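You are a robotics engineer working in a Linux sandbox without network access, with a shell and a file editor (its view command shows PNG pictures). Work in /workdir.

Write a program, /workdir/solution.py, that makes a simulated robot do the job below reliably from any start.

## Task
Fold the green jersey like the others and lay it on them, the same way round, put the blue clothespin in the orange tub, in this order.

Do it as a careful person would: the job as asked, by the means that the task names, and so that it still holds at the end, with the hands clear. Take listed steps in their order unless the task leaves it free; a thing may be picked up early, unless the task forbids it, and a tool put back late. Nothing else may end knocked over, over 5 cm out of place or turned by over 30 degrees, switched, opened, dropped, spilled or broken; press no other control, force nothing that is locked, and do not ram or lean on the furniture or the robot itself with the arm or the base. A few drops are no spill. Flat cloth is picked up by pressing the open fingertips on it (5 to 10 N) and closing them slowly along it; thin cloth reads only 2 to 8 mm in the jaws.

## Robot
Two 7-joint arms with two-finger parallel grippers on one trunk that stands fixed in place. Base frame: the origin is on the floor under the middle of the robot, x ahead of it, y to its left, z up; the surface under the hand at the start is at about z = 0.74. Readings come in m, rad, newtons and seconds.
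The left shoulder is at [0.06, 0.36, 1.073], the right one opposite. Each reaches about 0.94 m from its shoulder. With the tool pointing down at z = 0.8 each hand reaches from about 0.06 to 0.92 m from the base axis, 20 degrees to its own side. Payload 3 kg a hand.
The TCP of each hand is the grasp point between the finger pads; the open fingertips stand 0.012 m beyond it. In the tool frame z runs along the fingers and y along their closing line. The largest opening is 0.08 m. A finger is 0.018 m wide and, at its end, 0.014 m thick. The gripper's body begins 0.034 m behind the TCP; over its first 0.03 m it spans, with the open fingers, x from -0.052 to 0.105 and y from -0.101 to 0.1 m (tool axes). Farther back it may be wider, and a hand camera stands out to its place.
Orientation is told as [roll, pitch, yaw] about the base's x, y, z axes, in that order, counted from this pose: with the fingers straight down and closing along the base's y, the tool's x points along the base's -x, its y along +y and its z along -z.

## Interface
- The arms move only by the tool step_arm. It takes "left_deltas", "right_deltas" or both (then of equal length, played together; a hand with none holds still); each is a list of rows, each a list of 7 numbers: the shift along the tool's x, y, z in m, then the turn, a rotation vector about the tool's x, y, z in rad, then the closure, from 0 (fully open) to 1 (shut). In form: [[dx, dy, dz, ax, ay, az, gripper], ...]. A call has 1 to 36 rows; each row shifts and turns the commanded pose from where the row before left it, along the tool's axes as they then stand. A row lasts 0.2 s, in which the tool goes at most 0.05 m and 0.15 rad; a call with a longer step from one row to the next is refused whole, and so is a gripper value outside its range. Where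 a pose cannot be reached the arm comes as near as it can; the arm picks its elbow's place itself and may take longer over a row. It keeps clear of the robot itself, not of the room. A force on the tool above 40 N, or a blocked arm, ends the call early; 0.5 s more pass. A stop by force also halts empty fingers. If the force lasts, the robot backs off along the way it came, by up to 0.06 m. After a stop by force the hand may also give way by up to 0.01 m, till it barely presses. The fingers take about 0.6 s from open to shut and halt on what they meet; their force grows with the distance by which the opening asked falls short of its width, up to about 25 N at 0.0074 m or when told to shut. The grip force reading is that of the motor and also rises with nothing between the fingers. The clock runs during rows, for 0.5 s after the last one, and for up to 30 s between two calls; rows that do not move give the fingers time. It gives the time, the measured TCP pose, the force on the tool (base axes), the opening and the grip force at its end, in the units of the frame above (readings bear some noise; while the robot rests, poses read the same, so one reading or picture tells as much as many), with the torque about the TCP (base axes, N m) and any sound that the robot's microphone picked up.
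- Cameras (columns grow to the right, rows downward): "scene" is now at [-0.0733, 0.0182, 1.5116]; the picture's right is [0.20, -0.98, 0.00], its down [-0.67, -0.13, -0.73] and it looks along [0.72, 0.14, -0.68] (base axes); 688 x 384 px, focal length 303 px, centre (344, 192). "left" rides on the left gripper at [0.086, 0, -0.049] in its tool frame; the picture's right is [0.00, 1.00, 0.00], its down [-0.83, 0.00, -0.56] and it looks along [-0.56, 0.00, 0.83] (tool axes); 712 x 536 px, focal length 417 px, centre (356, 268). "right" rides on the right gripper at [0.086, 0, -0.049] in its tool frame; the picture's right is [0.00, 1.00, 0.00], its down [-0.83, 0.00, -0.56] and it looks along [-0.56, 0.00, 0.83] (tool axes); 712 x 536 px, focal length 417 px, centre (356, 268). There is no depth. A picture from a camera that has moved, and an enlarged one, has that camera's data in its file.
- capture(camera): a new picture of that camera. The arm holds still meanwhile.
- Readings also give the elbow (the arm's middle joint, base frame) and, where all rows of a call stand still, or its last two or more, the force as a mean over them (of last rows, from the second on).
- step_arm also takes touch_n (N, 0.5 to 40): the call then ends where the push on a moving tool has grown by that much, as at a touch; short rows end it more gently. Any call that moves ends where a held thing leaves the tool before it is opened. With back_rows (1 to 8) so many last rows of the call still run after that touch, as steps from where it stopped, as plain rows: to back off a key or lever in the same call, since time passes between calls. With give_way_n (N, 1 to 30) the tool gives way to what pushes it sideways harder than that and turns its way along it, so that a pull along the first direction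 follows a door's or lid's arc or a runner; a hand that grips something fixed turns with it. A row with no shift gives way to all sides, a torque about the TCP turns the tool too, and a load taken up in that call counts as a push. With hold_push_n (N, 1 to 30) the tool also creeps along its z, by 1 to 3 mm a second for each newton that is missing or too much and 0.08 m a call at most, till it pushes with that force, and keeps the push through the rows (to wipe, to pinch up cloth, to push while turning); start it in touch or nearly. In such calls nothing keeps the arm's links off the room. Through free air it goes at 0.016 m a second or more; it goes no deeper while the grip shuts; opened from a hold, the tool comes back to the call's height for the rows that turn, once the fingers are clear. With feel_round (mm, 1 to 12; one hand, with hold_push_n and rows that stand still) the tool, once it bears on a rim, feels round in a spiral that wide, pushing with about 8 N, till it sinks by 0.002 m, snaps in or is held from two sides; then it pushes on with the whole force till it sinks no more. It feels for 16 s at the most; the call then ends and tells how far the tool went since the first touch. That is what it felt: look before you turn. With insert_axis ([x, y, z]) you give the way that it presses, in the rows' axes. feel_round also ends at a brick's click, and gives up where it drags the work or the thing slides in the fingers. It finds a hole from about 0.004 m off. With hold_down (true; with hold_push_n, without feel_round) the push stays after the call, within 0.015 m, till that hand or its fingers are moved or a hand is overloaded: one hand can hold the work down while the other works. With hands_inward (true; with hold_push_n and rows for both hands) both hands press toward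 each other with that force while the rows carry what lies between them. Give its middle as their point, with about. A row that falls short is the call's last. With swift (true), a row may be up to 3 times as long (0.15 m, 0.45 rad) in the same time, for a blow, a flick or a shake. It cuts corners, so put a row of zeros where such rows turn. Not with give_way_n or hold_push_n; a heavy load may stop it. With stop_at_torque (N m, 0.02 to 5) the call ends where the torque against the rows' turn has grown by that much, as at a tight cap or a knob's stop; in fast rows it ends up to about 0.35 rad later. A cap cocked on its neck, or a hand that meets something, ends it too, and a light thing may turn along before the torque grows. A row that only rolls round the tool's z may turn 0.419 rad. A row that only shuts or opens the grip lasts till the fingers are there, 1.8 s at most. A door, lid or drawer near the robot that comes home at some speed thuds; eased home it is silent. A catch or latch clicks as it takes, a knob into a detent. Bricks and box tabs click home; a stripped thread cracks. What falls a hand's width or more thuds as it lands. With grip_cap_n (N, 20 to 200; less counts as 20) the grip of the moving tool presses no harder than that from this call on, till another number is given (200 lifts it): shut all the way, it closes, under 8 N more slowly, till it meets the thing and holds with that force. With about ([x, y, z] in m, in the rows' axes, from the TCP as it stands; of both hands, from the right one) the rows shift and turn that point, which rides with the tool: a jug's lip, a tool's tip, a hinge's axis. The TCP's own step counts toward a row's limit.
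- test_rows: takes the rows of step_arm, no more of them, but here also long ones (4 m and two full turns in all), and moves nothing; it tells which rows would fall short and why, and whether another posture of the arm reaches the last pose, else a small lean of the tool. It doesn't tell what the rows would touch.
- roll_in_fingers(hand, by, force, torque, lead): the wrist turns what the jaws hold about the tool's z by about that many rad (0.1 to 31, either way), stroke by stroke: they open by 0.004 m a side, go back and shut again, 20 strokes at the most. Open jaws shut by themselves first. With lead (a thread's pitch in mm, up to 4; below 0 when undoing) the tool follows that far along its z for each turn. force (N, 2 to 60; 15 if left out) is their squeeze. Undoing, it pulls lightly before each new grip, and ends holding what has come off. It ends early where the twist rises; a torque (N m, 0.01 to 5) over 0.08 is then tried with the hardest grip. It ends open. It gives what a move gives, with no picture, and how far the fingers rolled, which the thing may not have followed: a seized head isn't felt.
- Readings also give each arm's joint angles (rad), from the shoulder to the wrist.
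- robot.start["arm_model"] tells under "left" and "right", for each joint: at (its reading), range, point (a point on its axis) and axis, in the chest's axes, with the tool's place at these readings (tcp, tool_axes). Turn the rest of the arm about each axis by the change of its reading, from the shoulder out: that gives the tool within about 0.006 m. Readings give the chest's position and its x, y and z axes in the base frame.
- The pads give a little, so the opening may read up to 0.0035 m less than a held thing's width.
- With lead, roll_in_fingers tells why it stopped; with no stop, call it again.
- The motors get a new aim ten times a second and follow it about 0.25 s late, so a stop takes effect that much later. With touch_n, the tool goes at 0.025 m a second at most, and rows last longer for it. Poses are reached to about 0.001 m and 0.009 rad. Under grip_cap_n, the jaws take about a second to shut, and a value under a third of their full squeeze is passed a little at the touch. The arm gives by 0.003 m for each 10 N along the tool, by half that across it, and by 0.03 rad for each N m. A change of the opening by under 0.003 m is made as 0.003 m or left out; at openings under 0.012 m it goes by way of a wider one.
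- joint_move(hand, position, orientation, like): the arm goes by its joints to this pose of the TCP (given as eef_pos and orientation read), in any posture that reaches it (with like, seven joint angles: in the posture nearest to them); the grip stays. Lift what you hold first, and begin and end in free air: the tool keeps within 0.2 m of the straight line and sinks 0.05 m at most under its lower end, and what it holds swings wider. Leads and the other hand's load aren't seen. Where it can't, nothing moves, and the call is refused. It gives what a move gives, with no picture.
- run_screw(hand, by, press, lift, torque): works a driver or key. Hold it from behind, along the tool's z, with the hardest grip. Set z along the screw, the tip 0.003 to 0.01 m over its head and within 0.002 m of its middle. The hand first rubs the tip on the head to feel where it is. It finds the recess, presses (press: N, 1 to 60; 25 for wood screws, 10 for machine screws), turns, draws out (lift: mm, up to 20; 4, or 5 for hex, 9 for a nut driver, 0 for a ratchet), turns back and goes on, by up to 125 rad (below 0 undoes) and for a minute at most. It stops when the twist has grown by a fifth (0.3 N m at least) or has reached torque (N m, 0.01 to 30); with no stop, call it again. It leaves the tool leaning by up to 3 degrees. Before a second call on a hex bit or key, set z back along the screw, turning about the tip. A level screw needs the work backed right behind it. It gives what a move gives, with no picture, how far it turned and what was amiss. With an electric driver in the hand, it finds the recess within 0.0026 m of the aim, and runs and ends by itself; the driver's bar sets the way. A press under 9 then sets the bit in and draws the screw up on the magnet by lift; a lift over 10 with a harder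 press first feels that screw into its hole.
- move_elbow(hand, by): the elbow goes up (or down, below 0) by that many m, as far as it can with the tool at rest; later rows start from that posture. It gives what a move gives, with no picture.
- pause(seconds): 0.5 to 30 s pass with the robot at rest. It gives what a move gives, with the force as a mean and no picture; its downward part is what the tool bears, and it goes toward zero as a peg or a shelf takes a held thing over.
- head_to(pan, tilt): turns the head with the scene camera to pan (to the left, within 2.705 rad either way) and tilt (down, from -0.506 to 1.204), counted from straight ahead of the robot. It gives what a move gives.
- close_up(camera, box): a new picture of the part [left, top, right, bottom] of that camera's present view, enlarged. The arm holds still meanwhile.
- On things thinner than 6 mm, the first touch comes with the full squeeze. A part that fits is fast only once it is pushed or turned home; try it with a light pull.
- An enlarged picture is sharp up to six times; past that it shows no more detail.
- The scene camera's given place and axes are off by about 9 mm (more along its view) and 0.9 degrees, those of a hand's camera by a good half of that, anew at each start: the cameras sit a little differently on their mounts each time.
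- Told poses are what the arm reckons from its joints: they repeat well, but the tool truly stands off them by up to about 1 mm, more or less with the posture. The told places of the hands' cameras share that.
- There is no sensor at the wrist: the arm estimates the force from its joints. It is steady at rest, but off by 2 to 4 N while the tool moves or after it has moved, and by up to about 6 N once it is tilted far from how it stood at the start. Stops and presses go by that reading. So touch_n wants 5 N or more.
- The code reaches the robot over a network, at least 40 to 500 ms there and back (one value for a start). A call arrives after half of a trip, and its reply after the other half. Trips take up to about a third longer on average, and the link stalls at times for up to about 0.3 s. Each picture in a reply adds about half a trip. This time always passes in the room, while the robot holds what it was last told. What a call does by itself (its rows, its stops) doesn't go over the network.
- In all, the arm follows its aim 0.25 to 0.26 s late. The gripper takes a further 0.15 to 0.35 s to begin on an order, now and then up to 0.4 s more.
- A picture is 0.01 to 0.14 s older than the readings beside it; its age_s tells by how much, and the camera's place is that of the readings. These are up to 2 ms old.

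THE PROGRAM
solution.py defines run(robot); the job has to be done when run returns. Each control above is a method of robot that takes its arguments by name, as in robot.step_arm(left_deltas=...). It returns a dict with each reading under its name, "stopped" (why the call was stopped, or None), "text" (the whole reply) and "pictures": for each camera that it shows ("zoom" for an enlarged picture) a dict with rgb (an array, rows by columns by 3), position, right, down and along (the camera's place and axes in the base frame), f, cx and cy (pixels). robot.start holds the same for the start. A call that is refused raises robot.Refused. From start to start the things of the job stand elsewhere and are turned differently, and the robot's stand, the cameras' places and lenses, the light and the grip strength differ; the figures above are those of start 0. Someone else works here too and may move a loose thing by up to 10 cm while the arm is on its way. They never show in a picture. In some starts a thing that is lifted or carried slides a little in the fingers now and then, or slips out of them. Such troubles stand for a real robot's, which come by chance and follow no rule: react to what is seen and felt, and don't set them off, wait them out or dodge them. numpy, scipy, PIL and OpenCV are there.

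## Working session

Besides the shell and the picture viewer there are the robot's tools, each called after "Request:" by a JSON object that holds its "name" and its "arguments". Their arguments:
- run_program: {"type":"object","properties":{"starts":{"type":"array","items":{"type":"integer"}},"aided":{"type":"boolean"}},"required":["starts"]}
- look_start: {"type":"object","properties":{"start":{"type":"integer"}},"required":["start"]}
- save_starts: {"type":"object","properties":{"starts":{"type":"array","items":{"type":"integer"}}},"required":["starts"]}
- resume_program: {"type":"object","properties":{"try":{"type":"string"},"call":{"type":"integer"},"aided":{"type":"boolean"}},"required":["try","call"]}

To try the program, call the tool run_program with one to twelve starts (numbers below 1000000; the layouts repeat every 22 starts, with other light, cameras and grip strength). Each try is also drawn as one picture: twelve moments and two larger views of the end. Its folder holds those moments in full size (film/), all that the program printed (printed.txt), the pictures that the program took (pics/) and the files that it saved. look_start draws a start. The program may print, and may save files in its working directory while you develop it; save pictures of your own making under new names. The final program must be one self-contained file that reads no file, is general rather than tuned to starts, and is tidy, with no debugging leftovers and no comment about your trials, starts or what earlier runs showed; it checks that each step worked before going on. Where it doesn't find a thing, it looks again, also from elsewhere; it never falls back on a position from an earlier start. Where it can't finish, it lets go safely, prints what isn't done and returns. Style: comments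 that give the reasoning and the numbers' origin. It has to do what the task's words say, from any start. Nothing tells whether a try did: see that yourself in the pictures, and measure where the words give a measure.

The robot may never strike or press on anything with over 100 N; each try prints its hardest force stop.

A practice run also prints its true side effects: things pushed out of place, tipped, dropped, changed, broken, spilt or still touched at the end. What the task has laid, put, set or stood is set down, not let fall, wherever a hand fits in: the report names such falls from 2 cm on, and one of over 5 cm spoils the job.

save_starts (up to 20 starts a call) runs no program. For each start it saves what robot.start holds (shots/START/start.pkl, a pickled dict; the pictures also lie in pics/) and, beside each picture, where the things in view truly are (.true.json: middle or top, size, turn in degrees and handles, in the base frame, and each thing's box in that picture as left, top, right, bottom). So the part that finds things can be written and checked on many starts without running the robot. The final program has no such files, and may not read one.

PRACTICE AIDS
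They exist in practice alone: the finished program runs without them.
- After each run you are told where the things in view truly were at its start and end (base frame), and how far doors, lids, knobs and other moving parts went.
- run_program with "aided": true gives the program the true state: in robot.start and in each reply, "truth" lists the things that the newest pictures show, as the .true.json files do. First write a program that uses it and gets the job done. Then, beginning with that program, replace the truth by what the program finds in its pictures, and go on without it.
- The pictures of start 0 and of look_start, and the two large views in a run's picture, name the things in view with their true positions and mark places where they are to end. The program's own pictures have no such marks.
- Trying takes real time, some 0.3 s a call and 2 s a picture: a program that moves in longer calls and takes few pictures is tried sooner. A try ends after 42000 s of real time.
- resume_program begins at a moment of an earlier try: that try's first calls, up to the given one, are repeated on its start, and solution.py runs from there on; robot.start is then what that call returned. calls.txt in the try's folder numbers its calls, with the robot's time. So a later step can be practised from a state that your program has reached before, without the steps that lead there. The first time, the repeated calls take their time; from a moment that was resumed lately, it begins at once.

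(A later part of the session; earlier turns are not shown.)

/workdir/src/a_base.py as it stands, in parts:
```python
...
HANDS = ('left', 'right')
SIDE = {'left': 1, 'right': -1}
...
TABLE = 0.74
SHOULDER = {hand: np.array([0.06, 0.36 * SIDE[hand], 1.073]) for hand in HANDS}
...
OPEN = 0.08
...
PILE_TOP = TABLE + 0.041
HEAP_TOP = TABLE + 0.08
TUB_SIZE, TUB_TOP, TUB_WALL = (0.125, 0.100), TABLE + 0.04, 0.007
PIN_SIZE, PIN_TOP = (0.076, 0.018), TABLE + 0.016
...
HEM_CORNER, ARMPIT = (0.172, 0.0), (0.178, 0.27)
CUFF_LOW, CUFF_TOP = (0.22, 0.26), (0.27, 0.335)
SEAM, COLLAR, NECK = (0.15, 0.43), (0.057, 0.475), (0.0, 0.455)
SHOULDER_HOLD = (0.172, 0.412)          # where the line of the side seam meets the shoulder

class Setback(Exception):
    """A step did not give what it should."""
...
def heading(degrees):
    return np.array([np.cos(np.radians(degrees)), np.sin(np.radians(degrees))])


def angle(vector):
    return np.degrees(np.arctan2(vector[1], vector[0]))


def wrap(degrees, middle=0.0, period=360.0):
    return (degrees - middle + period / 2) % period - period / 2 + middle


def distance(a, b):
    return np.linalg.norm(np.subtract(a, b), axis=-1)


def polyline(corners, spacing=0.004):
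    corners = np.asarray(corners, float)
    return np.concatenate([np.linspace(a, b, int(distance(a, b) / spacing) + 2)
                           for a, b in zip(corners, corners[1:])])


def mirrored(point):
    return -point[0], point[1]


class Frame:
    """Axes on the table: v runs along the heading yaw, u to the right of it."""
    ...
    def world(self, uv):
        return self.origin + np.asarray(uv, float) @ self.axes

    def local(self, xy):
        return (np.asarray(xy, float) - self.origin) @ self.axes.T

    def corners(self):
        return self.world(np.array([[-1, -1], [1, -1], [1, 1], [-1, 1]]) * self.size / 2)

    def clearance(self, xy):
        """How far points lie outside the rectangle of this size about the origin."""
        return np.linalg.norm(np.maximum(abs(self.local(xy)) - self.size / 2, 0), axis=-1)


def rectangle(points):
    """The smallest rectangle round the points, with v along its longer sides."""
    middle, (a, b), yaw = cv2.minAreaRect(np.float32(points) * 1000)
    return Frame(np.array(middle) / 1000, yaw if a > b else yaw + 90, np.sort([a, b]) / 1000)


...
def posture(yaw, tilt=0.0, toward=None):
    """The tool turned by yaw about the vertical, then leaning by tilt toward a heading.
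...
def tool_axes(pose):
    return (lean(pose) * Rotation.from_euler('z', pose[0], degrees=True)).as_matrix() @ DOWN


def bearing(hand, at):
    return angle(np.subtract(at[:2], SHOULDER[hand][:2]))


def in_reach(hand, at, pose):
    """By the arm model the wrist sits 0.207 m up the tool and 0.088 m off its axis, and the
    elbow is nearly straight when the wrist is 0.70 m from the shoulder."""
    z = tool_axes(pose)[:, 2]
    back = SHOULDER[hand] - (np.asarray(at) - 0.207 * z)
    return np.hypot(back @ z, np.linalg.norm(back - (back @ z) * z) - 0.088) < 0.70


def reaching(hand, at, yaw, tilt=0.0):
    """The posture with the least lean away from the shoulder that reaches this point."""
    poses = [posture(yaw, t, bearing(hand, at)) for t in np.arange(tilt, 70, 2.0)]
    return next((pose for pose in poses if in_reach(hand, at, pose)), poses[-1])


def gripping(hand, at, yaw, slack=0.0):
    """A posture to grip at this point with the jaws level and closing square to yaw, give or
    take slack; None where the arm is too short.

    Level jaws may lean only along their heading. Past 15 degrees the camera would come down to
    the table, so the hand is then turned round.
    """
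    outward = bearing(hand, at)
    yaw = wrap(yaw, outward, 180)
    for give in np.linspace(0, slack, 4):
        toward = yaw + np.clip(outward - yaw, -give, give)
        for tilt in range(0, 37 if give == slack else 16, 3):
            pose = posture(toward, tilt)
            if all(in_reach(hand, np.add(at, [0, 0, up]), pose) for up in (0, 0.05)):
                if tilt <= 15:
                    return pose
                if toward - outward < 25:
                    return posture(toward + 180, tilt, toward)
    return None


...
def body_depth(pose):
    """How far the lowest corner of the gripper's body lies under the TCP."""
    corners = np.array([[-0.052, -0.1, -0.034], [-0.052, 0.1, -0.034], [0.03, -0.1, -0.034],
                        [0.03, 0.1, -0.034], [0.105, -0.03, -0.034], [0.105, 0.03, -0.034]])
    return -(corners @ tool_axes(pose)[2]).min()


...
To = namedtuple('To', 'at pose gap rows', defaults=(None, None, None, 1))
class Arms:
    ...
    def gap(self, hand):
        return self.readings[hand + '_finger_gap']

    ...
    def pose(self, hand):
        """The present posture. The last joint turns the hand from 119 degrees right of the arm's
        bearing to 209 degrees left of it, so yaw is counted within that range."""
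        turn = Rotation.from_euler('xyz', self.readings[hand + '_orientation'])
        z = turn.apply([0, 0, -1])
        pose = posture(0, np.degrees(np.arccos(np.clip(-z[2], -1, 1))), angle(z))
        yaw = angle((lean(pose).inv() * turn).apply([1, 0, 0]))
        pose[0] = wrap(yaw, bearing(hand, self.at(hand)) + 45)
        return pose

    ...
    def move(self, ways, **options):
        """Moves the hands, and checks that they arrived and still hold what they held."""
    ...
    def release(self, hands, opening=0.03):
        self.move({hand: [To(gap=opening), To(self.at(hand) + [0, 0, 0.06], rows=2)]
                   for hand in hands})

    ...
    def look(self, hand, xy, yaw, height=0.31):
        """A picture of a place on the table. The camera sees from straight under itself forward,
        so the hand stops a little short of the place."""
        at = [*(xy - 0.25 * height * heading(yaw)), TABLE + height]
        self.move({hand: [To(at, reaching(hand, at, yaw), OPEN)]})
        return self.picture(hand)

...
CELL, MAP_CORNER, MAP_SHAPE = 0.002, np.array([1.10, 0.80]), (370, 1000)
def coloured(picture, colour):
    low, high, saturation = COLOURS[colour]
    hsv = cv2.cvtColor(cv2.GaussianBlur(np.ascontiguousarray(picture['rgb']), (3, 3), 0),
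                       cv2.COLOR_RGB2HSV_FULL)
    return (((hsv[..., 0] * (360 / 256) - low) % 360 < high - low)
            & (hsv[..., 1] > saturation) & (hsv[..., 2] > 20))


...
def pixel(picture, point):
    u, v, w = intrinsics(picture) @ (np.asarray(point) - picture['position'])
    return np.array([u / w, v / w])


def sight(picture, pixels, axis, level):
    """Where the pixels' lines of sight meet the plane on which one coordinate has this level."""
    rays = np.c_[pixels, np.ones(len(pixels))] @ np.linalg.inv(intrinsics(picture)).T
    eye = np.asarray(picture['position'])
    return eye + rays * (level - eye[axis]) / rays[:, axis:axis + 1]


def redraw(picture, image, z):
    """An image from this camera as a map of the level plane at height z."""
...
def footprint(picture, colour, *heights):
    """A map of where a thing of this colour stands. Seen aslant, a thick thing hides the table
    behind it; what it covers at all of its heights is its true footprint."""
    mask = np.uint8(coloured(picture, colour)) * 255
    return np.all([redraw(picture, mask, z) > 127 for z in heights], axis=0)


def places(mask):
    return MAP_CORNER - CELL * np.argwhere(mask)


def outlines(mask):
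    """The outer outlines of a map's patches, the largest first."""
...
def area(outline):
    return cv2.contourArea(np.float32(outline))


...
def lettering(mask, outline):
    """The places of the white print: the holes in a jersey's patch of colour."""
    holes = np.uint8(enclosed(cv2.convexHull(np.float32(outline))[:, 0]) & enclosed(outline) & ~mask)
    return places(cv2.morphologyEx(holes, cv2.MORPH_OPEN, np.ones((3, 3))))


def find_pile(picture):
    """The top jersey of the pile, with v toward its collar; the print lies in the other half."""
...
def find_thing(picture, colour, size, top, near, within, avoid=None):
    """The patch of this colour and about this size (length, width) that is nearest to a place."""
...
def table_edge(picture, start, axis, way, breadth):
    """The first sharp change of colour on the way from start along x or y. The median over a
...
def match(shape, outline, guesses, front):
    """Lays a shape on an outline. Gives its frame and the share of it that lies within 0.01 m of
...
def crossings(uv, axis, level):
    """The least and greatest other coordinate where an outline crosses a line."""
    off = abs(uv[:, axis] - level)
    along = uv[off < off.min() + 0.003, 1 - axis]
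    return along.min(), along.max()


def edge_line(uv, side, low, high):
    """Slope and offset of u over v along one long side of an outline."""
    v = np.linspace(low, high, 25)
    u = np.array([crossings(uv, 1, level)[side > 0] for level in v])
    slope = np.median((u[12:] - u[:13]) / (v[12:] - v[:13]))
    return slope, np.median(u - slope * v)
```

View /workdir/view/a.png

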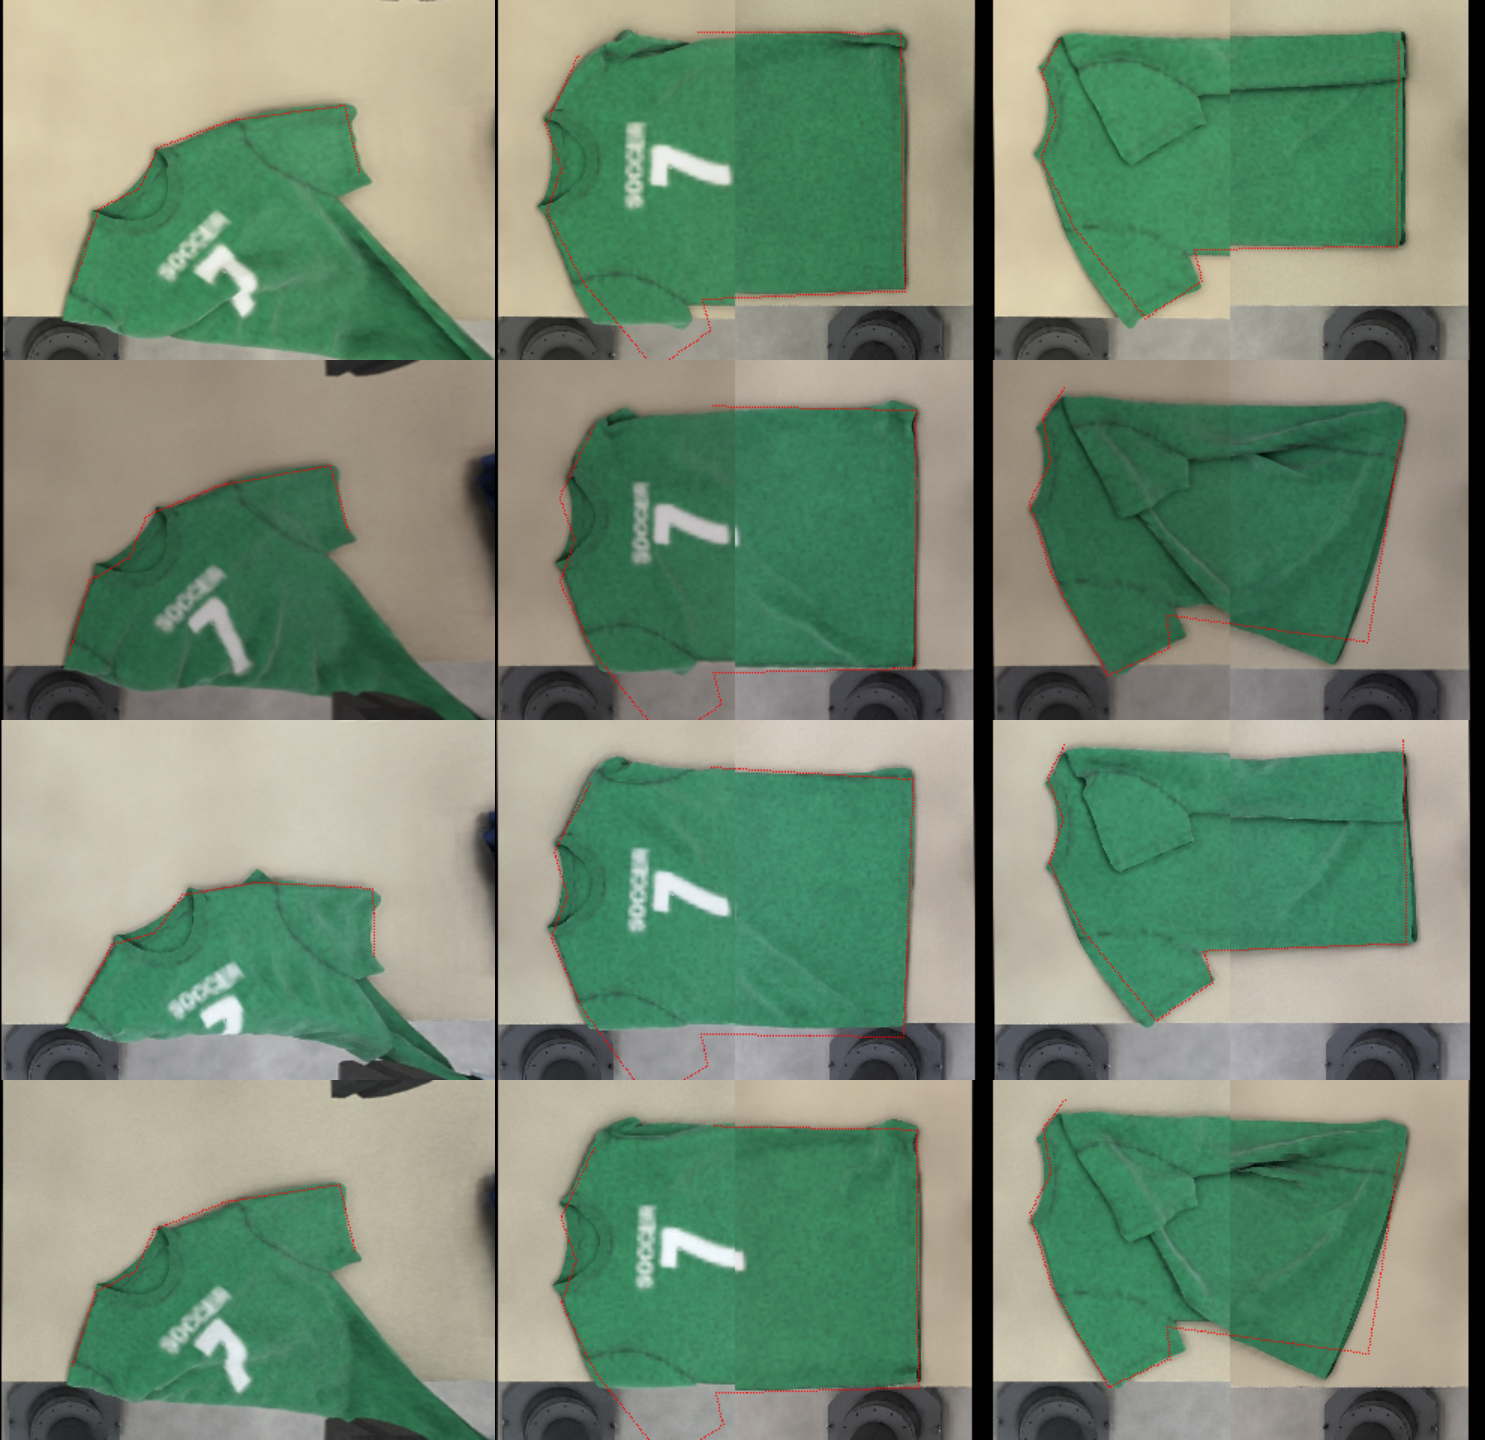

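```bash
cd /workdir/src && python3 - <<'E'
s=open('a_base.py').read()
s=s.replace("""CUFF_LOW, CUFF_TOP = (0.22, 0.26), (0.27, 0.335)
SEAM, COLLAR, NECK = (0.15, 0.43), (0.057, 0.475), (0.0, 0.455)
SHOULDER_HOLD = (0.172, 0.412) ""","""CUFF_LOW, CUFF_TOP = (0.222, 0.262), (0.277, 0.343)
SEAM, COLLAR, NECK = (0.16, 0.433), (0.06, 0.478), (0.0, 0.46)
SHOULDER_HOLD = (0.172, 0.424) """)
s=s.replace('''def gripping(hand, at, yaw, slack=0.0):''','''def gripping(hand, at, yaw, slack=0.0, upright=15):''')
s=s.replace('''Past 15 degrees the camera would come down to
    the table, so the hand is then turned round.''','''Past upright degrees the camera would come down
    on the work, so the hand is then turned round.''')
s=s.replace("range(0, 37 if give == slack else 16, 3)","range(0, 37 if give == slack else upright + 1, 3)").replace("if tilt <= 15:","if tilt <= upright:")
s=s.replace('''def in_reach(''','''def within_turn(hand, at, yaw):
    """The last joint turns the hand from 119 degrees right of the arm's bearing to 209 degrees
    left of it; this is the nearest yaw that keeps a little clear of both ends."""
    return np.clip(yaw, bearing(hand, at) - 114, bearing(hand, at) + 204)


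def in_reach(''')
s=s.replace('''"""The present posture. The last joint turns the hand from 119 degrees right of the arm's
        bearing to 209 degrees left of it, so yaw is counted within that range."""''','''"""The present posture, with yaw counted within the range of the last joint."""''')
open('a_base.py','w').write(s)
E
cat > b_job.py <<'E'


# ---------------------------------------------------------------------------- the job

# The small things: colour, size, top, and how they are gripped (height of the TCP, opening,
# least reading when held). The tub is taken by a long wall, above the pin that lies in it.
Kind = namedtuple('Kind', 'name colour size top grip_z opening least')
TUB = Kind('the orange tub', 'orange', TUB_SIZE, TUB_TOP, TUB_TOP - 0.002, 0.036, 0.0015)
PIN = Kind('the blue clothespin', 'blue', PIN_SIZE, PIN_TOP, TABLE + 0.016, 0.045, 0.008)

FLAT_LENGTH = COLLAR[1]
ACROSS = {'left': -90, 'right': 90}     # jaws close along x, with the cameras on the outside
HANG = np.array([0.66, 0.04, 1.48])     # the jersey, 0.56 m from tip to tip, hangs clear of all


class Job:
    def __init__(self, robot):
        self.robot, self.arms = robot, Arms(robot)
        self.pan = robot.start['head pan, tilt'][0]
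        self.scene_error = np.zeros(2)  # of the scene camera, in parts of its focal length
        self.seen = {}                  # kind: where it was seen last
        self.tub_home = None            # set while the tub stands aside
        self.heap = self.pile = None

    # ------------------------------------------------------------------------ finding things

    def scene(self, box):
        picture = self.arms.picture('scene', box)
        picture['cx'] += picture['f'] * self.scene_error[0]
        picture['cy'] += picture['f'] * self.scene_error[1]
        return picture

    def overview(self, pan):
        self.robot.head_to(pan=float(pan), tilt=0.62)
        return self.scene([114, 62, 574, 322])

    def views(self):
        """Pictures of the whole table: from the head first, then from either hand."""
        self.arms.rest()
        for turn in (0, 0.4, -0.4):
            yield self.overview(self.pan + turn)
        for hand in HANDS:
            for y in (0.6, 0.2):
                yield self.arms.look(hand, np.array([0.7, y * SIDE[hand]]), ACROSS[hand])
            self.arms.rest([hand])

    def search(self, find, name, first=None):
        """What find makes of the first picture, or else of any other; and that picture."""
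        for source in ([first] if first else [], self.views()):
            for picture in source:
                found = find(picture)
                if found is not None:
                    return found, picture
        raise Setback(f'{name} was not found')

    def finder(self, kind, near, within):
        return lambda picture: find_thing(picture, kind.colour, kind.size, kind.top, near, within,
                                          self.pile)

    def locate_heap(self):
        def find(picture):
            found = outlines(footprint(picture, 'green', TABLE + 0.005, TABLE + 0.025))
            return found[0] if found and area(found[0]) > 0.01 else None
        self.heap = rectangle(self.search(find, 'the green jersey')[0])

    def locate_pile(self):
        """Looks at the pile from close by; gives the picture."""
        for _ in range(3):
            picture = self.arms.look('right', self.pile.origin, 90)
            pile = find_pile(picture)
            if pile is None:
                self.pile = self.search(find_pile, 'the pile')[0]
                continue
            moved, self.pile = distance(pile.origin, self.pile.origin), pile
            if moved < 0.04:
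                return picture
        raise Setback('the pile was not seen clearly')

    def survey(self):
        self.locate_heap()
        self.pan = np.arctan2(self.heap.origin[1], self.heap.origin[0] + 0.07)
        view = self.overview(self.pan)
        rough, seen_in = self.search(find_pile, 'the pile', view)
        self.pile = rough
        close = self.locate_pile()
        # The hand camera is the truer one, so the pile serves to set the scene camera right.
        error = (pixel(seen_in, [*rough.origin, PILE_TOP])
                 - pixel(seen_in, [*self.pile.origin, PILE_TOP])) / seen_in['f']
        if seen_in is view and np.linalg.norm(error) < 0.045:
            self.scene_error = error
            view['cx'] += view['f'] * error[0]
            view['cy'] += view['f'] * error[1]
        x, y = self.heap.origin
        self.front = table_edge(close, (x - 0.08, self.pile.origin[1] + 0.35), 0, -1, 0.4)
        self.ends = [table_edge(view, (x, y + 0.2 * way), 1, way, 0.36) for way in (-1, 1)]
        for kind in (TUB, PIN):
            self.seen[kind] = self.search(self.finder(kind, self.heap.origin, 0.7), kind.name,
                                          view)[0]
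        # The hands reach equally well with the hem at y = -0.24. It moves right, as far as the
        # left hand allows, to leave the tub room on the table; and it keeps clear of the pile.
        self.hem = max(np.clip(self.ends[1] - 0.66, -0.34, -0.24),
                       self.pile.corners()[:, 1].max() + 0.04)
        self.arms.rest(['right'])

    # ------------------------------------------------------------------------ tub and pin

    @staticmethod
    def grip_on(kind, thing, hand):
        """Where and in which posture this hand grips the thing; None where it is too far."""
        spot = thing.origin
        if kind is TUB:
            walls = thing.world([[side * (TUB_SIZE[1] - TUB_WALL) / 2, 0] for side in (-1, 1)])
            spot = walls[np.argmin(distance(walls, SHOULDER[hand][:2]))]
        at = np.r_[spot, kind.grip_z]
        pose = reaching(hand, at, wrap(thing.yaw, bearing(hand, at), 180))
        if np.hypot(*pose[1:]) > 10:
            pose = gripping(hand, at, thing.yaw, 45) if kind is PIN else None
        return None if pose is None else (at, pose)

    def hand_for(self, thing):
        return min(HANDS, key=lambda hand: distance(thing.origin, SHOULDER[hand][:2]))

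    def inspect(self, kind, hand):
        """Looks at the thing from just above, till it lies where it was thought to lie."""
        for _ in range(4):
            guess = self.seen[kind]
            yaw = wrap(guess.yaw, bearing(hand, guess.origin), 180)
            picture = self.arms.look(hand, guess.origin, yaw, 0.2 if kind is TUB else 0.16)
            thing = self.finder(kind, guess.origin, 0.15)(picture)
            self.seen[kind] = thing or self.search(self.finder(kind, guess.origin, 0.4),
                                                   kind.name)[0]
            if thing and distance(thing.origin, guess.origin) < 0.02:
                return picture
        raise Setback(f'{kind.name} was not seen clearly')

    def take(self, kind, hand):
        """Grips the thing gently; gives the place of the grip."""
        for _ in range(3):
            self.inspect(kind, hand)
            grip = self.grip_on(kind, self.seen[kind], hand)
            if grip is None:
                raise Setback(f'{kind.name} is out of reach')
            at, pose = grip
            self.arms.move({hand: [To(at + [0, 0, 0.04], pose, kind.opening)]}, grip_cap_n=20)
            if not self.arms.move({hand: [To(at, rows=4)]}, touch_n=10):
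                self.arms.move({hand: [To(gap=0)]})
                if self.arms.gap(hand) > kind.least:
                    return at
            self.arms.release([hand], kind.opening)
        raise Setback(f'{kind.name} could not be gripped')

    def carry(self, kind, hand, goal):
        """Takes the thing and sets it down with its middle at the goal. It is carried just clear
        of the table, or of what lies in the way, so that a slip does no harm."""
        for _ in range(3):
            at = self.take(kind, hand)
            thing = self.seen[kind]
            way = polyline([thing.origin, goal])
            others = [(self.heap, HEAP_TOP), (self.pile, PILE_TOP + 0.03)]
            others += [(seen, other.top) for other, seen in self.seen.items() if other is not kind]
            lift = 0.006 + max([0] + [top - TABLE + 0.01 for other, top in others if other and
                                      other.clearance(way).min() < kind.size[0] / 2 + 0.025])
            end = at + [*(goal - thing.origin), 0]
            try:
                self.arms.move({hand: [To(at + [0, 0, lift], rows=2),
                                       To(end + [0, 0, lift], rows=2 + len(way) // 8),
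                                       To(end + [0, 0, 0.006]), To(end, rows=2)]})
            except Setback:
                self.seen[kind] = Frame(thing.origin + (self.arms.at(hand) - at)[:2], thing.yaw,
                                        thing.size)
                self.let_go()
                continue
            self.arms.release([hand], kind.opening)
            self.seen[kind] = Frame(goal, thing.yaw, thing.size)
            self.inspect(kind, hand)
            if distance(self.seen[kind].origin, goal) < 0.02:
                return
        raise Setback(f'{kind.name} could not be moved')

    def parking(self, kind):
        """A hand and the nearest place for a thing that is off the folding ground and the way to
        the pile; None if it lies clear already."""
        thing = self.seen[kind]
        low = self.pile.corners()[:, 1].min() - 0.06
        high = self.hem + FLAT_LENGTH + 0.04
        reach = np.ptp(thing.corners(), axis=0) / 2
        if not low - reach[1] < thing.origin[1] < high + reach[1] + 0.03:
            return None
        grid = np.mgrid[self.front + 0.09:0.86:0.02, self.ends[0] + 0.045:self.ends[1] - 0.045:0.005]
        spots = grid.reshape(2, -1).T
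        room = np.maximum(low - spots[:, 1], spots[:, 1] - high) - reach[1]
        free = room > 0
        for other, seen in self.seen.items():
            if other is not kind:       # with room for the open fingers beside either
                free &= seen.clearance(spots) > kind.size[0] / 2 + 0.045
        cost = distance(spots, thing.origin) - 3 * np.minimum(room, 0.06)
        for spot in spots[free][np.argsort(cost[free])]:
            for hand in sorted(HANDS, key=lambda hand: distance(spot, SHOULDER[hand][:2])):
                grip = self.grip_on(kind, thing, hand)
                if grip and in_reach(hand, grip[0] + [*(spot - thing.origin), 0], grip[1]) \
                        and distance(spot, SHOULDER[hand][:2]) < 0.78:
                    return hand, spot
        raise Setback(f'there is no room to put {kind.name} aside')

    def clear_table(self):
        """The jersey needs more room than there is between the pile and the tub."""
        for kind in (TUB, PIN):
            plan = self.parking(kind)
            if plan:
                self.inspect(kind, plan[0])
                plan = self.parking(kind)
            if plan:
                if kind is TUB:
                    self.tub_home = plan[0], self.seen[TUB].origin
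                self.carry(kind, *plan)
        self.arms.rest()
        for hand in HANDS:      # cloth wants the full grip again
            self.arms.move({hand: [To(self.arms.at(hand) + [0, 0, 0.005])]}, grip_cap_n=200)

    def return_tub(self):
        if self.tub_home:
            self.carry(TUB, *self.tub_home)
            self.tub_home = None

    def pin_into_tub(self):
        hand = self.hand_for(Frame((self.seen[TUB].origin + self.seen[PIN].origin) / 2, 0))
        for _ in range(3):
            # The pin goes lengthwise into the half of the tub that the other pin leaves free.
            picture = self.inspect(TUB, hand)
            tub = self.seen[TUB]
            if self.pin_is_in(picture):
                return
            yellow = tub.local(places(footprint(picture, 'yellow', PIN_TOP)))
            yellow = yellow[np.all(abs(yellow) < np.array(TUB_SIZE[::-1]) / 2 - TUB_WALL, axis=1)]
            spot = tub.world([-0.011 * np.sign(yellow[:, 0].mean()) if len(yellow) else 0, 0])
            at = self.take(PIN, hand)
            pose = posture(wrap(tub.yaw, bearing(hand, spot), 180))
            over, floor = TUB_TOP + 0.035, PIN.grip_z + 0.004
            try:
                self.arms.move({hand: [To([*at[:2], over], rows=2), To([*spot, over], pose, rows=6),
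                                       To([*spot, TUB_TOP + 0.022], rows=2)]})
                self.arms.move({hand: [To([*spot, floor], rows=8)]}, touch_n=5)
                if self.arms.at(hand)[2] > floor + 0.016:
                    raise Setback('the pin came down on the rim')
                self.arms.release([hand], self.arms.gap(hand) + 0.008)
            except Setback:
                if self.arms.holds(hand):
                    self.arms.move({hand: [To([*spot, over]), To([*at[:2], over]), To(at, rows=4)]})
                self.let_go()
        if not self.pin_is_in(self.inspect(TUB, hand)):
            raise Setback('the clothespin did not go into the tub')

    def pin_is_in(self, picture):
        blue = self.seen[TUB].local(places(footprint(picture, 'blue', PIN_TOP)))
        inside = np.all(abs(blue) < np.array(TUB_SIZE[::-1]) / 2 - TUB_WALL / 2, axis=1)
        return inside.sum() * CELL ** 2 > 0.3 * np.prod(PIN_SIZE)

    def let_go(self):
        """Lowers what a hand still holds till it touches, opens, and lifts the hands."""
        for hand in HANDS:
            if self.arms.holds(hand):
                x, y, z = self.arms.at(hand)
                x = max(x, self.front + 0.08)
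                self.arms.move({hand: [To([x, y, z + 0.01]), To([x, y, min(z + 0.01, 0.88)],
                                       reaching(hand, [x, y, TABLE], self.arms.pose(hand)[0]))]})
                self.arms.move({hand: [To([x, y, TABLE + 0.016])]}, touch_n=6)
        self.arms.release(HANDS, 0.045)

    # ------------------------------------------------------------------------ unfolding

    def cloth(self, pictures, z=TABLE + 0.005):
        """The jersey's outline and print. Of two pictures, each serves for its own end."""
        mask = footprint(pictures[0], 'green', z)
        if len(pictures) == 2:
            middle = (pictures[0]['position'][1] + pictures[1]['position'][1]) / 2
            column = int((MAP_CORNER[1] - middle) / CELL)
            mask[:, column:] = footprint(pictures[1], 'green', z)[:, column:]
        found = outlines(mask)
        if not found or area(found[0]) < 0.01:
            raise Setback('the jersey is not where it should be')
        return found[0], lettering(mask, found[0])

    def from_above(self, x, y, apart=0.24, z=TABLE + 0.005):
        ways = {}
        for hand in HANDS:
            at = [x, y + apart * SIDE[hand], 1.05]
            ways[hand] = [To(at, reaching(hand, at, ACROSS[hand]), OPEN)]
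        self.arms.move(ways)
        return self.cloth([self.arms.picture(hand) for hand in HANDS], z)

    def take_tip(self):
        """The left hand pinches the jersey's leftmost tip. Where that is too far for it, the
        right hand draws the tip nearer first."""
        tip = self.heap.origin + [0, np.ptp(self.heap.corners()[:, 1]) / 2]
        for _ in range(6):
            hand = 'left' if distance(tip, SHOULDER['left'][:2]) < 0.84 else 'right'
            yaw = -70 if hand == 'left' else -90
            outline = self.cloth([self.arms.look(hand, tip - [0, 0.02], yaw, 0.24)])[0]
            outline = outline[outline[:, 0] > self.front + 0.03]
            guess, tip = tip, outline[outline[:, 1] > outline[:, 1].max() - 0.003].mean(axis=0)
            if distance(tip, guess) > 0.04:
                continue
            inward = angle(outline[distance(outline, tip) < 0.05].mean(axis=0) - tip)
            spot = tip + 0.017 * heading(inward)
            pose = gripping(hand, [*spot, TABLE + 0.011], inward, 75)
            self.arms.pinch({hand: (spot, pose)}, 0.045, 0.001)
            if hand == 'left':
                return spot
            tip = np.array([min(spot[0], 0.7), spot[1] + 0.2])
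            self.arms.move({hand: [To([*spot, 0.78]), To([*tip, 0.79], rows=6), To([*tip, 0.76])]})
            self.arms.release([hand])
            self.arms.rest([hand])
        raise Setback('no tip of the jersey could be taken')

    def lowest_corner(self):
        """The lowest point of the hanging jersey. The right hand's camera tells its height and
        its x; the scene camera, square to that view, tells its y."""
        side = self.arms.picture('right')
        column, row = pixel(self.arms.picture('scene'), [*HANG[:2], 1.0])
        behind = self.scene([int(column) - 70, int(row) - 40, int(column) + 70, int(row) + 70])

        def lowest(picture, axis, level):
            mask = cv2.morphologyEx(np.uint8(coloured(picture, 'green')), cv2.MORPH_OPEN,
                                    np.ones((3, 3)))
            points = sight(picture, np.argwhere(mask)[:, ::-1], axis, level)
            points = points[distance(points[:, :2], HANG[:2]) < 0.15]
            if len(points) < 300:
                raise Setback('the jersey does not hang from the hand')
            z = np.sort(points[:, 2])[10]
            return np.r_[points[points[:, 2] < z + 0.02, :2].mean(axis=0), z]

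        y = lowest(behind, 0, lowest(side, 1, HANG[1])[0])[1]
        return lowest(side, 1, y)

    def take_diagonal(self):
        """Hangs the jersey by a tip and takes the corner that hangs lowest with the right hand.
        Gives the length of cloth between the hands."""
        spot = self.take_tip()
        self.robot.head_to(pan=0.0, tilt=0.6)
        level = posture(90, 75)
        self.arms.move({
            'left': [To([*spot, 0.85]), To([0.66, (spot[1] + HANG[1]) / 2, 1.1], posture(-40, 10)),
                     To(HANG, posture(-40, 50))],
            'right': [To(), To([0.58, -0.40, 1.14], posture(35, 15, 90)),
                      To([0.66, -0.26, 1.04], level, 0.065)]})
        along = tool_axes(level)[:, 2]
        for _ in range(3):
            for back in (0.10, 0.0):
                # The pads close 0.02 m above the very tip, with the cloth well between them.
                at = self.lowest_corner() + [0, 0, 0.02] + (0.008 - back) * along
                if at[2] < 0.9:
                    raise Setback('the jersey hangs too low')
                self.arms.move({'right': [To(at, rows=3)] + ([] if back else [To(gap=0)])})
            if self.arms.holds('right'):
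                return distance(self.arms.at('left'), self.arms.at('right'))
            self.arms.move({'right': [To(gap=0.065), To(at - 0.14 * along, rows=3)]})
        raise Setback('the hanging corner could not be caught')

    def sweep(self, ys, yaws, path):
        """Both hands, each at its own y, follow one path of (x, z, rows)."""
        ways = {hand: [] for hand in HANDS}
        for x, z, rows in path:
            for hand in HANDS:
                pose = reaching(hand, [x, ys[hand], z], yaws[hand])
                at = [x, ys[hand], max(z, TABLE + 0.012 + body_depth(pose))]
                ways[hand].append(To(at, pose, rows=rows))
        return ways

    def lay_away(self, ys, yaws, far):
        """Lowers the hanging jersey in front of the table and draws it over the front edge, which
        smooths it; the side that faced the robot comes to lie on top."""
        near = self.front - 0.05
        self.arms.move(self.sweep(ys, yaws, [(near, 1.0, 4), (near + 0.09, 0.88, 4),
                                             (far - 0.1, 0.80, 6), (far, 0.768, 4)]))
        self.arms.release(HANDS)

    def spread(self):
        """From any heap to the jersey lying flat, held up by a shoulder and the hem corner below."""
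        length = self.take_diagonal()
        if length < 0.46:       # from a cuff to the far hem corner is over 0.5 m
            raise Setback('the jersey was not taken by a tip')
        # Held by a cuff and the far hem corner, the jersey hangs doubled along that diagonal.
        # Laid toward the robot it shows its collar and the other shoulder.
        middle = np.clip(-0.04, self.hem + 0.235, self.hem + 0.27)
        ys = {hand: middle + SIDE[hand] * (length - 0.025) / 2 for hand in HANDS}
        slack = {hand: ys[hand] - 0.03 * SIDE[hand] for hand in HANDS}
        ways = self.sweep(slack, ACROSS, [(0.72, 1.14, 1)])
        near = 0.46 + 0.4 * (self.front - 0.51)
        rest = self.sweep(ys, ACROSS, [(0.72, 1.14, 2), (near + 0.36, 1.07, 4),
                                       (near + 0.16, 0.86, 7), (near, 0.80, 5)])
        self.arms.move(ways)
        self.arms.move(rest)
        self.arms.move({'left': [To([self.front + 0.01, ys['left'] - 0.015, 0.79], rows=3),
                                 To(gap=0.03), To([self.front + 0.01, ys['left'], 0.86], rows=2),
                                 To([0.69, middle + 0.24, 1.05], posture(-90), OPEN)]})
        outline = self.cloth([self.arms.picture('left')])[0]
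        guesses = []
        for yaw in (20, 45, 70):
            turn = Frame((0, 0), yaw)
            cuff = outline[np.argmax(outline @ turn.world((0.9, 0.44)))]
            guesses.append(Frame(cuff - turn.world(CUFF_TOP), yaw))
        shape = polyline([CUFF_LOW, CUFF_TOP, SEAM, COLLAR, NECK, mirrored(COLLAR)])
        jersey, share = match(shape, outline, guesses, self.front)
        corner = self.arms.at('right')[:2]
        if share < 0.75 or distance(jersey.world(HEM_CORNER), corner) > 0.15:
            raise Setback('the shoulder was not found')
        shoulder = outline[np.argmin(distance(outline, jersey.world(SHOULDER_HOLD)))]
        spot = shoulder - 0.018 * heading(jersey.yaw)
        pose = gripping('left', [*spot, TABLE + 0.011], jersey.yaw, 90)
        if pose is None:
            raise Setback('the shoulder is out of reach')
        self.arms.pinch({'left': (spot, pose)}, 0.04)
        # The hold turns 50 degrees to the left from here; the hand turns along as far as it can.
        yaws = {'left': -90 if pose[0] < -60 else pose[0] + (0 if pose[0] < 0 else -20), 'right': 90}
        self.hold_up(yaws, spot)

    def hold_up(self, yaws, spot):
        ys = {'left': self.hem + 0.40, 'right': self.hem + 0.015}
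        ways = self.sweep(ys, yaws, [(self.front - 0.04, 1.2, 6), (self.front - 0.04, 1.2, 2)])
        ways['left'][0] = ways['left'][0]._replace(at=np.add(ways['left'][0].at, [0, -0.04, 0]))
        over = [0.62, ys['left'] - 0.085, 1.0]
        self.arms.move({
            'left': [To([*spot, 0.83], rows=2), To(over, reaching('left', over, yaws['left']))]
                    + ways['left'],
            'right': [To(), To([0.58, ys['right'] - 0.01, 1.0], posture(90))] + ways['right']})
        self.lay_away(ys, yaws, max(0.845, self.front + 0.31))

    def flat_jersey(self):
        """The frame of the jersey (origin in the middle of the hem) lying flat, print up."""
        for _ in range(3):
            outline, white = self.from_above(0.69, self.hem + 0.235)
            shape = polyline([SEAM, COLLAR, NECK] + [mirrored(p) for p in
                             (COLLAR, SEAM, CUFF_TOP, CUFF_LOW, ARMPIT, HEM_CORNER)]
                             + [HEM_CORNER, ARMPIT])
            guess = Frame((outline[:, 0].max() - 0.18, outline[:, 1].min()), 90)
            jersey, share = match(shape, outline, [guess], self.front)
            if share < 0.6:
                break
            uv = jersey.local(outline)
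            if share > 0.8 and len(white) > 500:
                return jersey, uv
            # Print down, or not smooth: turn it over by its near side.
            u = max(-0.155, self.front + 0.036 - jersey.origin[0])
            self.turn_over(jersey, uv, u, max(0.845, self.front + 0.31))
        raise Setback('the jersey did not come to lie flat')

    # ------------------------------------------------------------------------ folding

    def turn_over(self, jersey, uv, u, far):
        """Pinches both ends of a lengthwise line, lifts, and lays the jersey down turned over. The
        strip on the near side of that line hangs down behind and ends folded on top."""
        low, high = crossings(uv, 0, u)
        spots = {'left': jersey.world((u, high - 0.022)), 'right': jersey.world((u, low + 0.021))}
        self.arms.pinch({hand: (spots[hand], posture(ACROSS[hand] + jersey.yaw - 90))
                         for hand in HANDS})
        ys = {'right': self.hem + 0.02, 'left': self.hem + 0.02 + distance(*spots.values())}
        ways = self.sweep(ys, ACROSS, [(self.front - 0.01, 1.0, 5), (self.front - 0.04, 1.16, 4)])
        self.arms.move({hand: [To([*(spots[hand] - [0.02, 0]), 0.83], rows=3)] + ways[hand]
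                        for hand in HANDS})
        self.lay_away(ys, ACROSS, far)

    def fold_far_side(self):
        jersey, uv = self.flat_jersey()
        self.turn_over(jersey, uv, -self.width / 2, max(0.86, self.front + 0.32))

    def fold_near_side(self):
        outline = self.from_above(0.69, self.hem + 0.235)[0]
        shape = polyline([COLLAR, NECK] + [mirrored(p) for p in
                         (COLLAR, SEAM, CUFF_TOP, CUFF_LOW, ARMPIT, HEM_CORNER)] + [(0.09, 0)])
        guess = Frame((outline[:, 0].max() - self.width / 2, outline[:, 1].min()), 90)
        jersey, share = match(shape, outline, [guess], self.front)
        slope, offset = edge_line(jersey.local(outline), 1, 0.05, 0.41)
        if share < 0.7 or abs(slope) > 0.08 or abs(offset + 0.46 * slope - self.width / 2) > 0.02:
            raise Setback('the first side fold is crooked')
        # From here on u counts from the crease.
        crease = Frame(jersey.world((offset, 0)), jersey.yaw - np.degrees(slope))
        uv = crease.local(outline)
        corner = uv[np.argmin(uv.sum(axis=1))]
        u = max(uv[:, 0].min() + 0.022, self.front + 0.028 - crease.world((0, 0.33))[0])
        sleeve = np.array([u, np.mean(crossings(uv[uv[:, 1] > 0.2], 0, u))])
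        holds = {'left': sleeve, 'right': corner + [0.014, 0.018]}
        self.arms.pinch({hand: (crease.world(holds[hand]), posture(ACROSS[hand] + crease.yaw - 90))
                         for hand in HANDS})
        # The jersey is drawn toward the robot first, so that both hands can reach its far side.
        drawn = Frame((self.front + 0.02 + self.width, crease.origin[1]), 90)
        ways = {}
        for hand, (u, v) in holds.items():
            radius = -self.width - u
            way = [To([*crease.world((u - 0.01, v)), 0.77], rows=2),
                   To([*drawn.world((u, v)), 0.772], posture(ACROSS[hand]), rows=6)]
            for turn in np.radians([40, 75, 105, 135]):
                # Cloth in the jaws and in the bend shortens the flap by about 0.025 m.
                place = drawn.world((-self.width - (radius - 0.025 * turn / np.pi) * np.cos(turn), v))
                way.append(To([*place, 0.757 + max(0.025, 0.75 * radius * np.sin(turn))], rows=2))
            short, z = (0.022, 0.772) if hand == 'left' else (0.028, 0.765)
            ways[hand] = way + [To([*drawn.world((radius - self.width - short, v)), z], rows=2)]
        self.arms.move(ways)
        self.arms.release(HANDS)

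    def strip(self):
        """The frame of the jersey folded lengthwise (origin in the middle of the hem), and its
        outline in that frame."""
        outline = self.from_above(self.front + 0.13, self.hem + 0.235, z=TABLE + 0.008)[0]
        rough = Frame((outline[:, 0].mean(), outline[:, 1].min()), 90)
        near, far = (np.array(edge_line(rough.local(outline), side, 0.05, 0.42)) for side in (-1, 1))
        slope, offset = (near + far) / 2
        strip = Frame(rough.world((offset, 0)), 90 - np.degrees(slope))
        uv = strip.local(outline)
        strip.origin = strip.world((0, np.median([crossings(uv, 0, u)[0] for u in
                                                  np.linspace(-0.07, 0.07, 9)])))
        uv = strip.local(outline)
        widths = np.polyval(far - near, [0.0, 0.45])
        if abs(widths - self.width).max() > 0.028 or abs(uv[:, 1].max() - FLAT_LENGTH) > 0.03:
            raise Setback('the second side fold is crooked')
        return strip, uv

    def take_shoulders(self, strip, uv):
        """Pinches both corners of the collar end. The hands are close together here: the right
        one comes in low from the robot's side, under the left arm."""
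        near, far = crossings(uv, 1, 0.41)
        holds = {hand: np.array([u, crossings(uv, 0, u)[1] - 0.017])
                 for hand, u in (('left', far - 0.017), ('right', near + 0.017))}
        spots = {hand: strip.world(holds[hand]) for hand in HANDS}
        toward = strip.yaw - 90
        poses = {'left': posture(toward + 170), 'right': posture(toward + 180, 35, toward)}
        for turn in range(0, 50, 5):
            if not in_reach('right', [*spots['right'], TABLE + 0.012], poses['right']):
                poses['right'] = posture(toward + 180 + turn, 35, toward + turn)
        self.arms.move({'left': [To([*spots['left'], 0.95], poses['left'], 0.04)],
                        'right': [To([spots['right'][0] - 0.06, -0.15, 0.95], poses['right'], 0.04)]})
        self.arms.move({'left': [To([*spots['left'], 0.81])]})
        self.arms.pinch({hand: (spots[hand], poses[hand]) for hand in HANDS})
        return holds, poses

    def fold_in_half(self):
        strip, uv = self.strip()
        holds, poses = self.take_shoulders(strip, uv)
        held, length = np.mean([v for _, v in holds.values()]), uv[:, 1].max()

        def through(path):
            ways = {hand: [] for hand in HANDS}
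            for v, z, rows in path:
                for hand, (u, own) in holds.items():
                    at = [*strip.world((u, v + own - held)), z]
                    pose = posture(strip.yaw + 90, 35, strip.yaw - 90)
                    if hand == 'left':
                        pose = reaching(hand, at, within_turn(hand, at, poses[hand][0]))
                    elif v > held - 0.05:
                        pose = poses[hand]
                    ways[hand].append(To(at, pose, rows=rows))
            self.arms.move(ways)

        # Lifting the collar end by 0.2 m draws the hem 0.1 m after it. It is drawn on till the
        # left hand can reach it, at y = -0.11.
        pull = max(0.0, -0.11 - strip.origin[1] - 0.10)
        hem = 0.10 + pull
        through([(held - 0.005, 0.80, 3), (held, 0.95, 6), (held + pull, 0.95, 1 + int(pull / 0.025)),
                 (hem + length / 2, 0.935, 5), (hem + 0.15, 0.905, 4)])
        hem = self.hem_under_hands(strip, hem)
        end = hem + length - held + 0.012
        through([(end + 0.05, 0.85, 4), (end + 0.012, 0.80, 3), (end, 0.775, 3)])
        self.arms.release(HANDS)
        x, y = strip.world((0, hem + length / 4))
        self.arms.move({'right': [To([self.arms.at('right')[0] - 0.03, y - 0.3, 0.98])],
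                        'left': [To([self.arms.at('left')[0] + 0.01, y, 0.93])]})
        return self.bundle(x, y, strip.yaw - 180)

    def hem_under_hands(self, strip, expected):
        mask = footprint(self.arms.picture('right'), 'green', TABLE + 0.006)
        uv = strip.local(places(mask))
        uv = uv[(abs(uv[:, 0]) < 0.07) & (abs(uv[:, 1] - expected) < 0.07)]
        if len(uv) < 200:
            return expected
        return np.median([crossings(uv, 0, u)[0] for u in np.linspace(-0.06, 0.03, 9)])

    def bundle(self, x, y, yaw):
        """The rectangle of the folded jersey on the table, with v toward its collar."""
        outline = self.from_above(x, y, 0.2, TABLE + 0.012)[0]
        bundle = squared(outline, yaw)
        if abs(bundle.size - self.pile.size).max() > 0.04:
            raise Setback('the jersey is not folded to the size of the others')
        return bundle

    # ------------------------------------------------------------------------ onto the pile

    def slide_onto_pile(self, bundle, rise=0.085, advance=0.0):
        """Draws the bundle by its right side, first round on the table and then up onto the pile.

        Drawn at one point, it turns about a pivot beyond its middle and then trails straight
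        behind the hand. The point is chosen so that it trails the same way round as the pile.
        """
        self.locate_pile()
        pile, hold = self.pile, np.array([bundle.size[0] / 2 - 0.016, 0.0])
        for _ in range(4):
            # A plate's centre of percussion: its squared radius of gyration over the arm.
            pivot = -hold * np.sum(bundle.size ** 2) / 12 / np.sum(hold ** 2)
            way = pile.local(pile.origin + pile.world(pivot) - bundle.world(pivot))
            hold[1] = np.clip(hold[0] * way[1] / way[0], -0.08, 0.08)
        turn = wrap(pile.yaw - bundle.yaw)
        spot = bundle.world(hold)
        end = np.r_[pile.world(hold - [0.008, 0]), PILE_TOP + 0.017]
        last = gripping('right', end, pile.yaw, 40, upright=6)
        if last is None:
            raise Setback('the pile is out of reach')
        first = within_turn('right', spot, wrap(bundle.yaw, last[0] - turn, 180))
        self.arms.move({'right': [To([*spot, 0.93], posture(first), 0.045)]})
        self.arms.pinch({'right': (spot, posture(first))}, 0.045, 0.004)

        arm, start = distance(hold, pivot), angle(spot - bundle.world(pivot))
        centre, path = bundle.world(pivot), []
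        steps = int(abs(turn) / 8) + 1
        for part in np.linspace(0, 1, steps + 1)[1:]:
            centre = centre + advance / steps * heading(start + part * turn)
            path.append((centre + arm * heading(start + part * turn), part))
        path += [(xy, 1.0) for xy in polyline([path[-1][0], end[:2]], 0.025)[1:]]
        ways = []
        for xy, part in path:
            # High enough for the drooping corners while they cross the pile's side, low after.
            inside = pile.local(xy)[0] + pile.size[0] / 2
            z = np.interp(inside, [-0.11, -0.02, 0.06, 0.16, 0.19],
                          [TABLE + 0.024, TABLE + rise, TABLE + rise, end[2] + 0.008, end[2]])
            near = np.clip(1 - distance(xy, end[:2]) / 0.3, 0, 1) ** 0.3
            pose = np.r_[within_turn('right', xy, first + part * (last[0] - first)), near * last[1:]]
            ways.append(To([*xy, z], pose))
        self.draw([To([*spot, TABLE + 0.022], rows=2)] + ways + [To(end, last)], steps)
        self.arms.move({'right': [To(gap=0.04), To(end + [0, 0, 0.07], rows=3)]})

    def draw(self, ways, steps):
        self.arms.move({'right': ways})

    def check_on_pile(self):
        picture = self.arms.look('right', self.pile.origin, 90)
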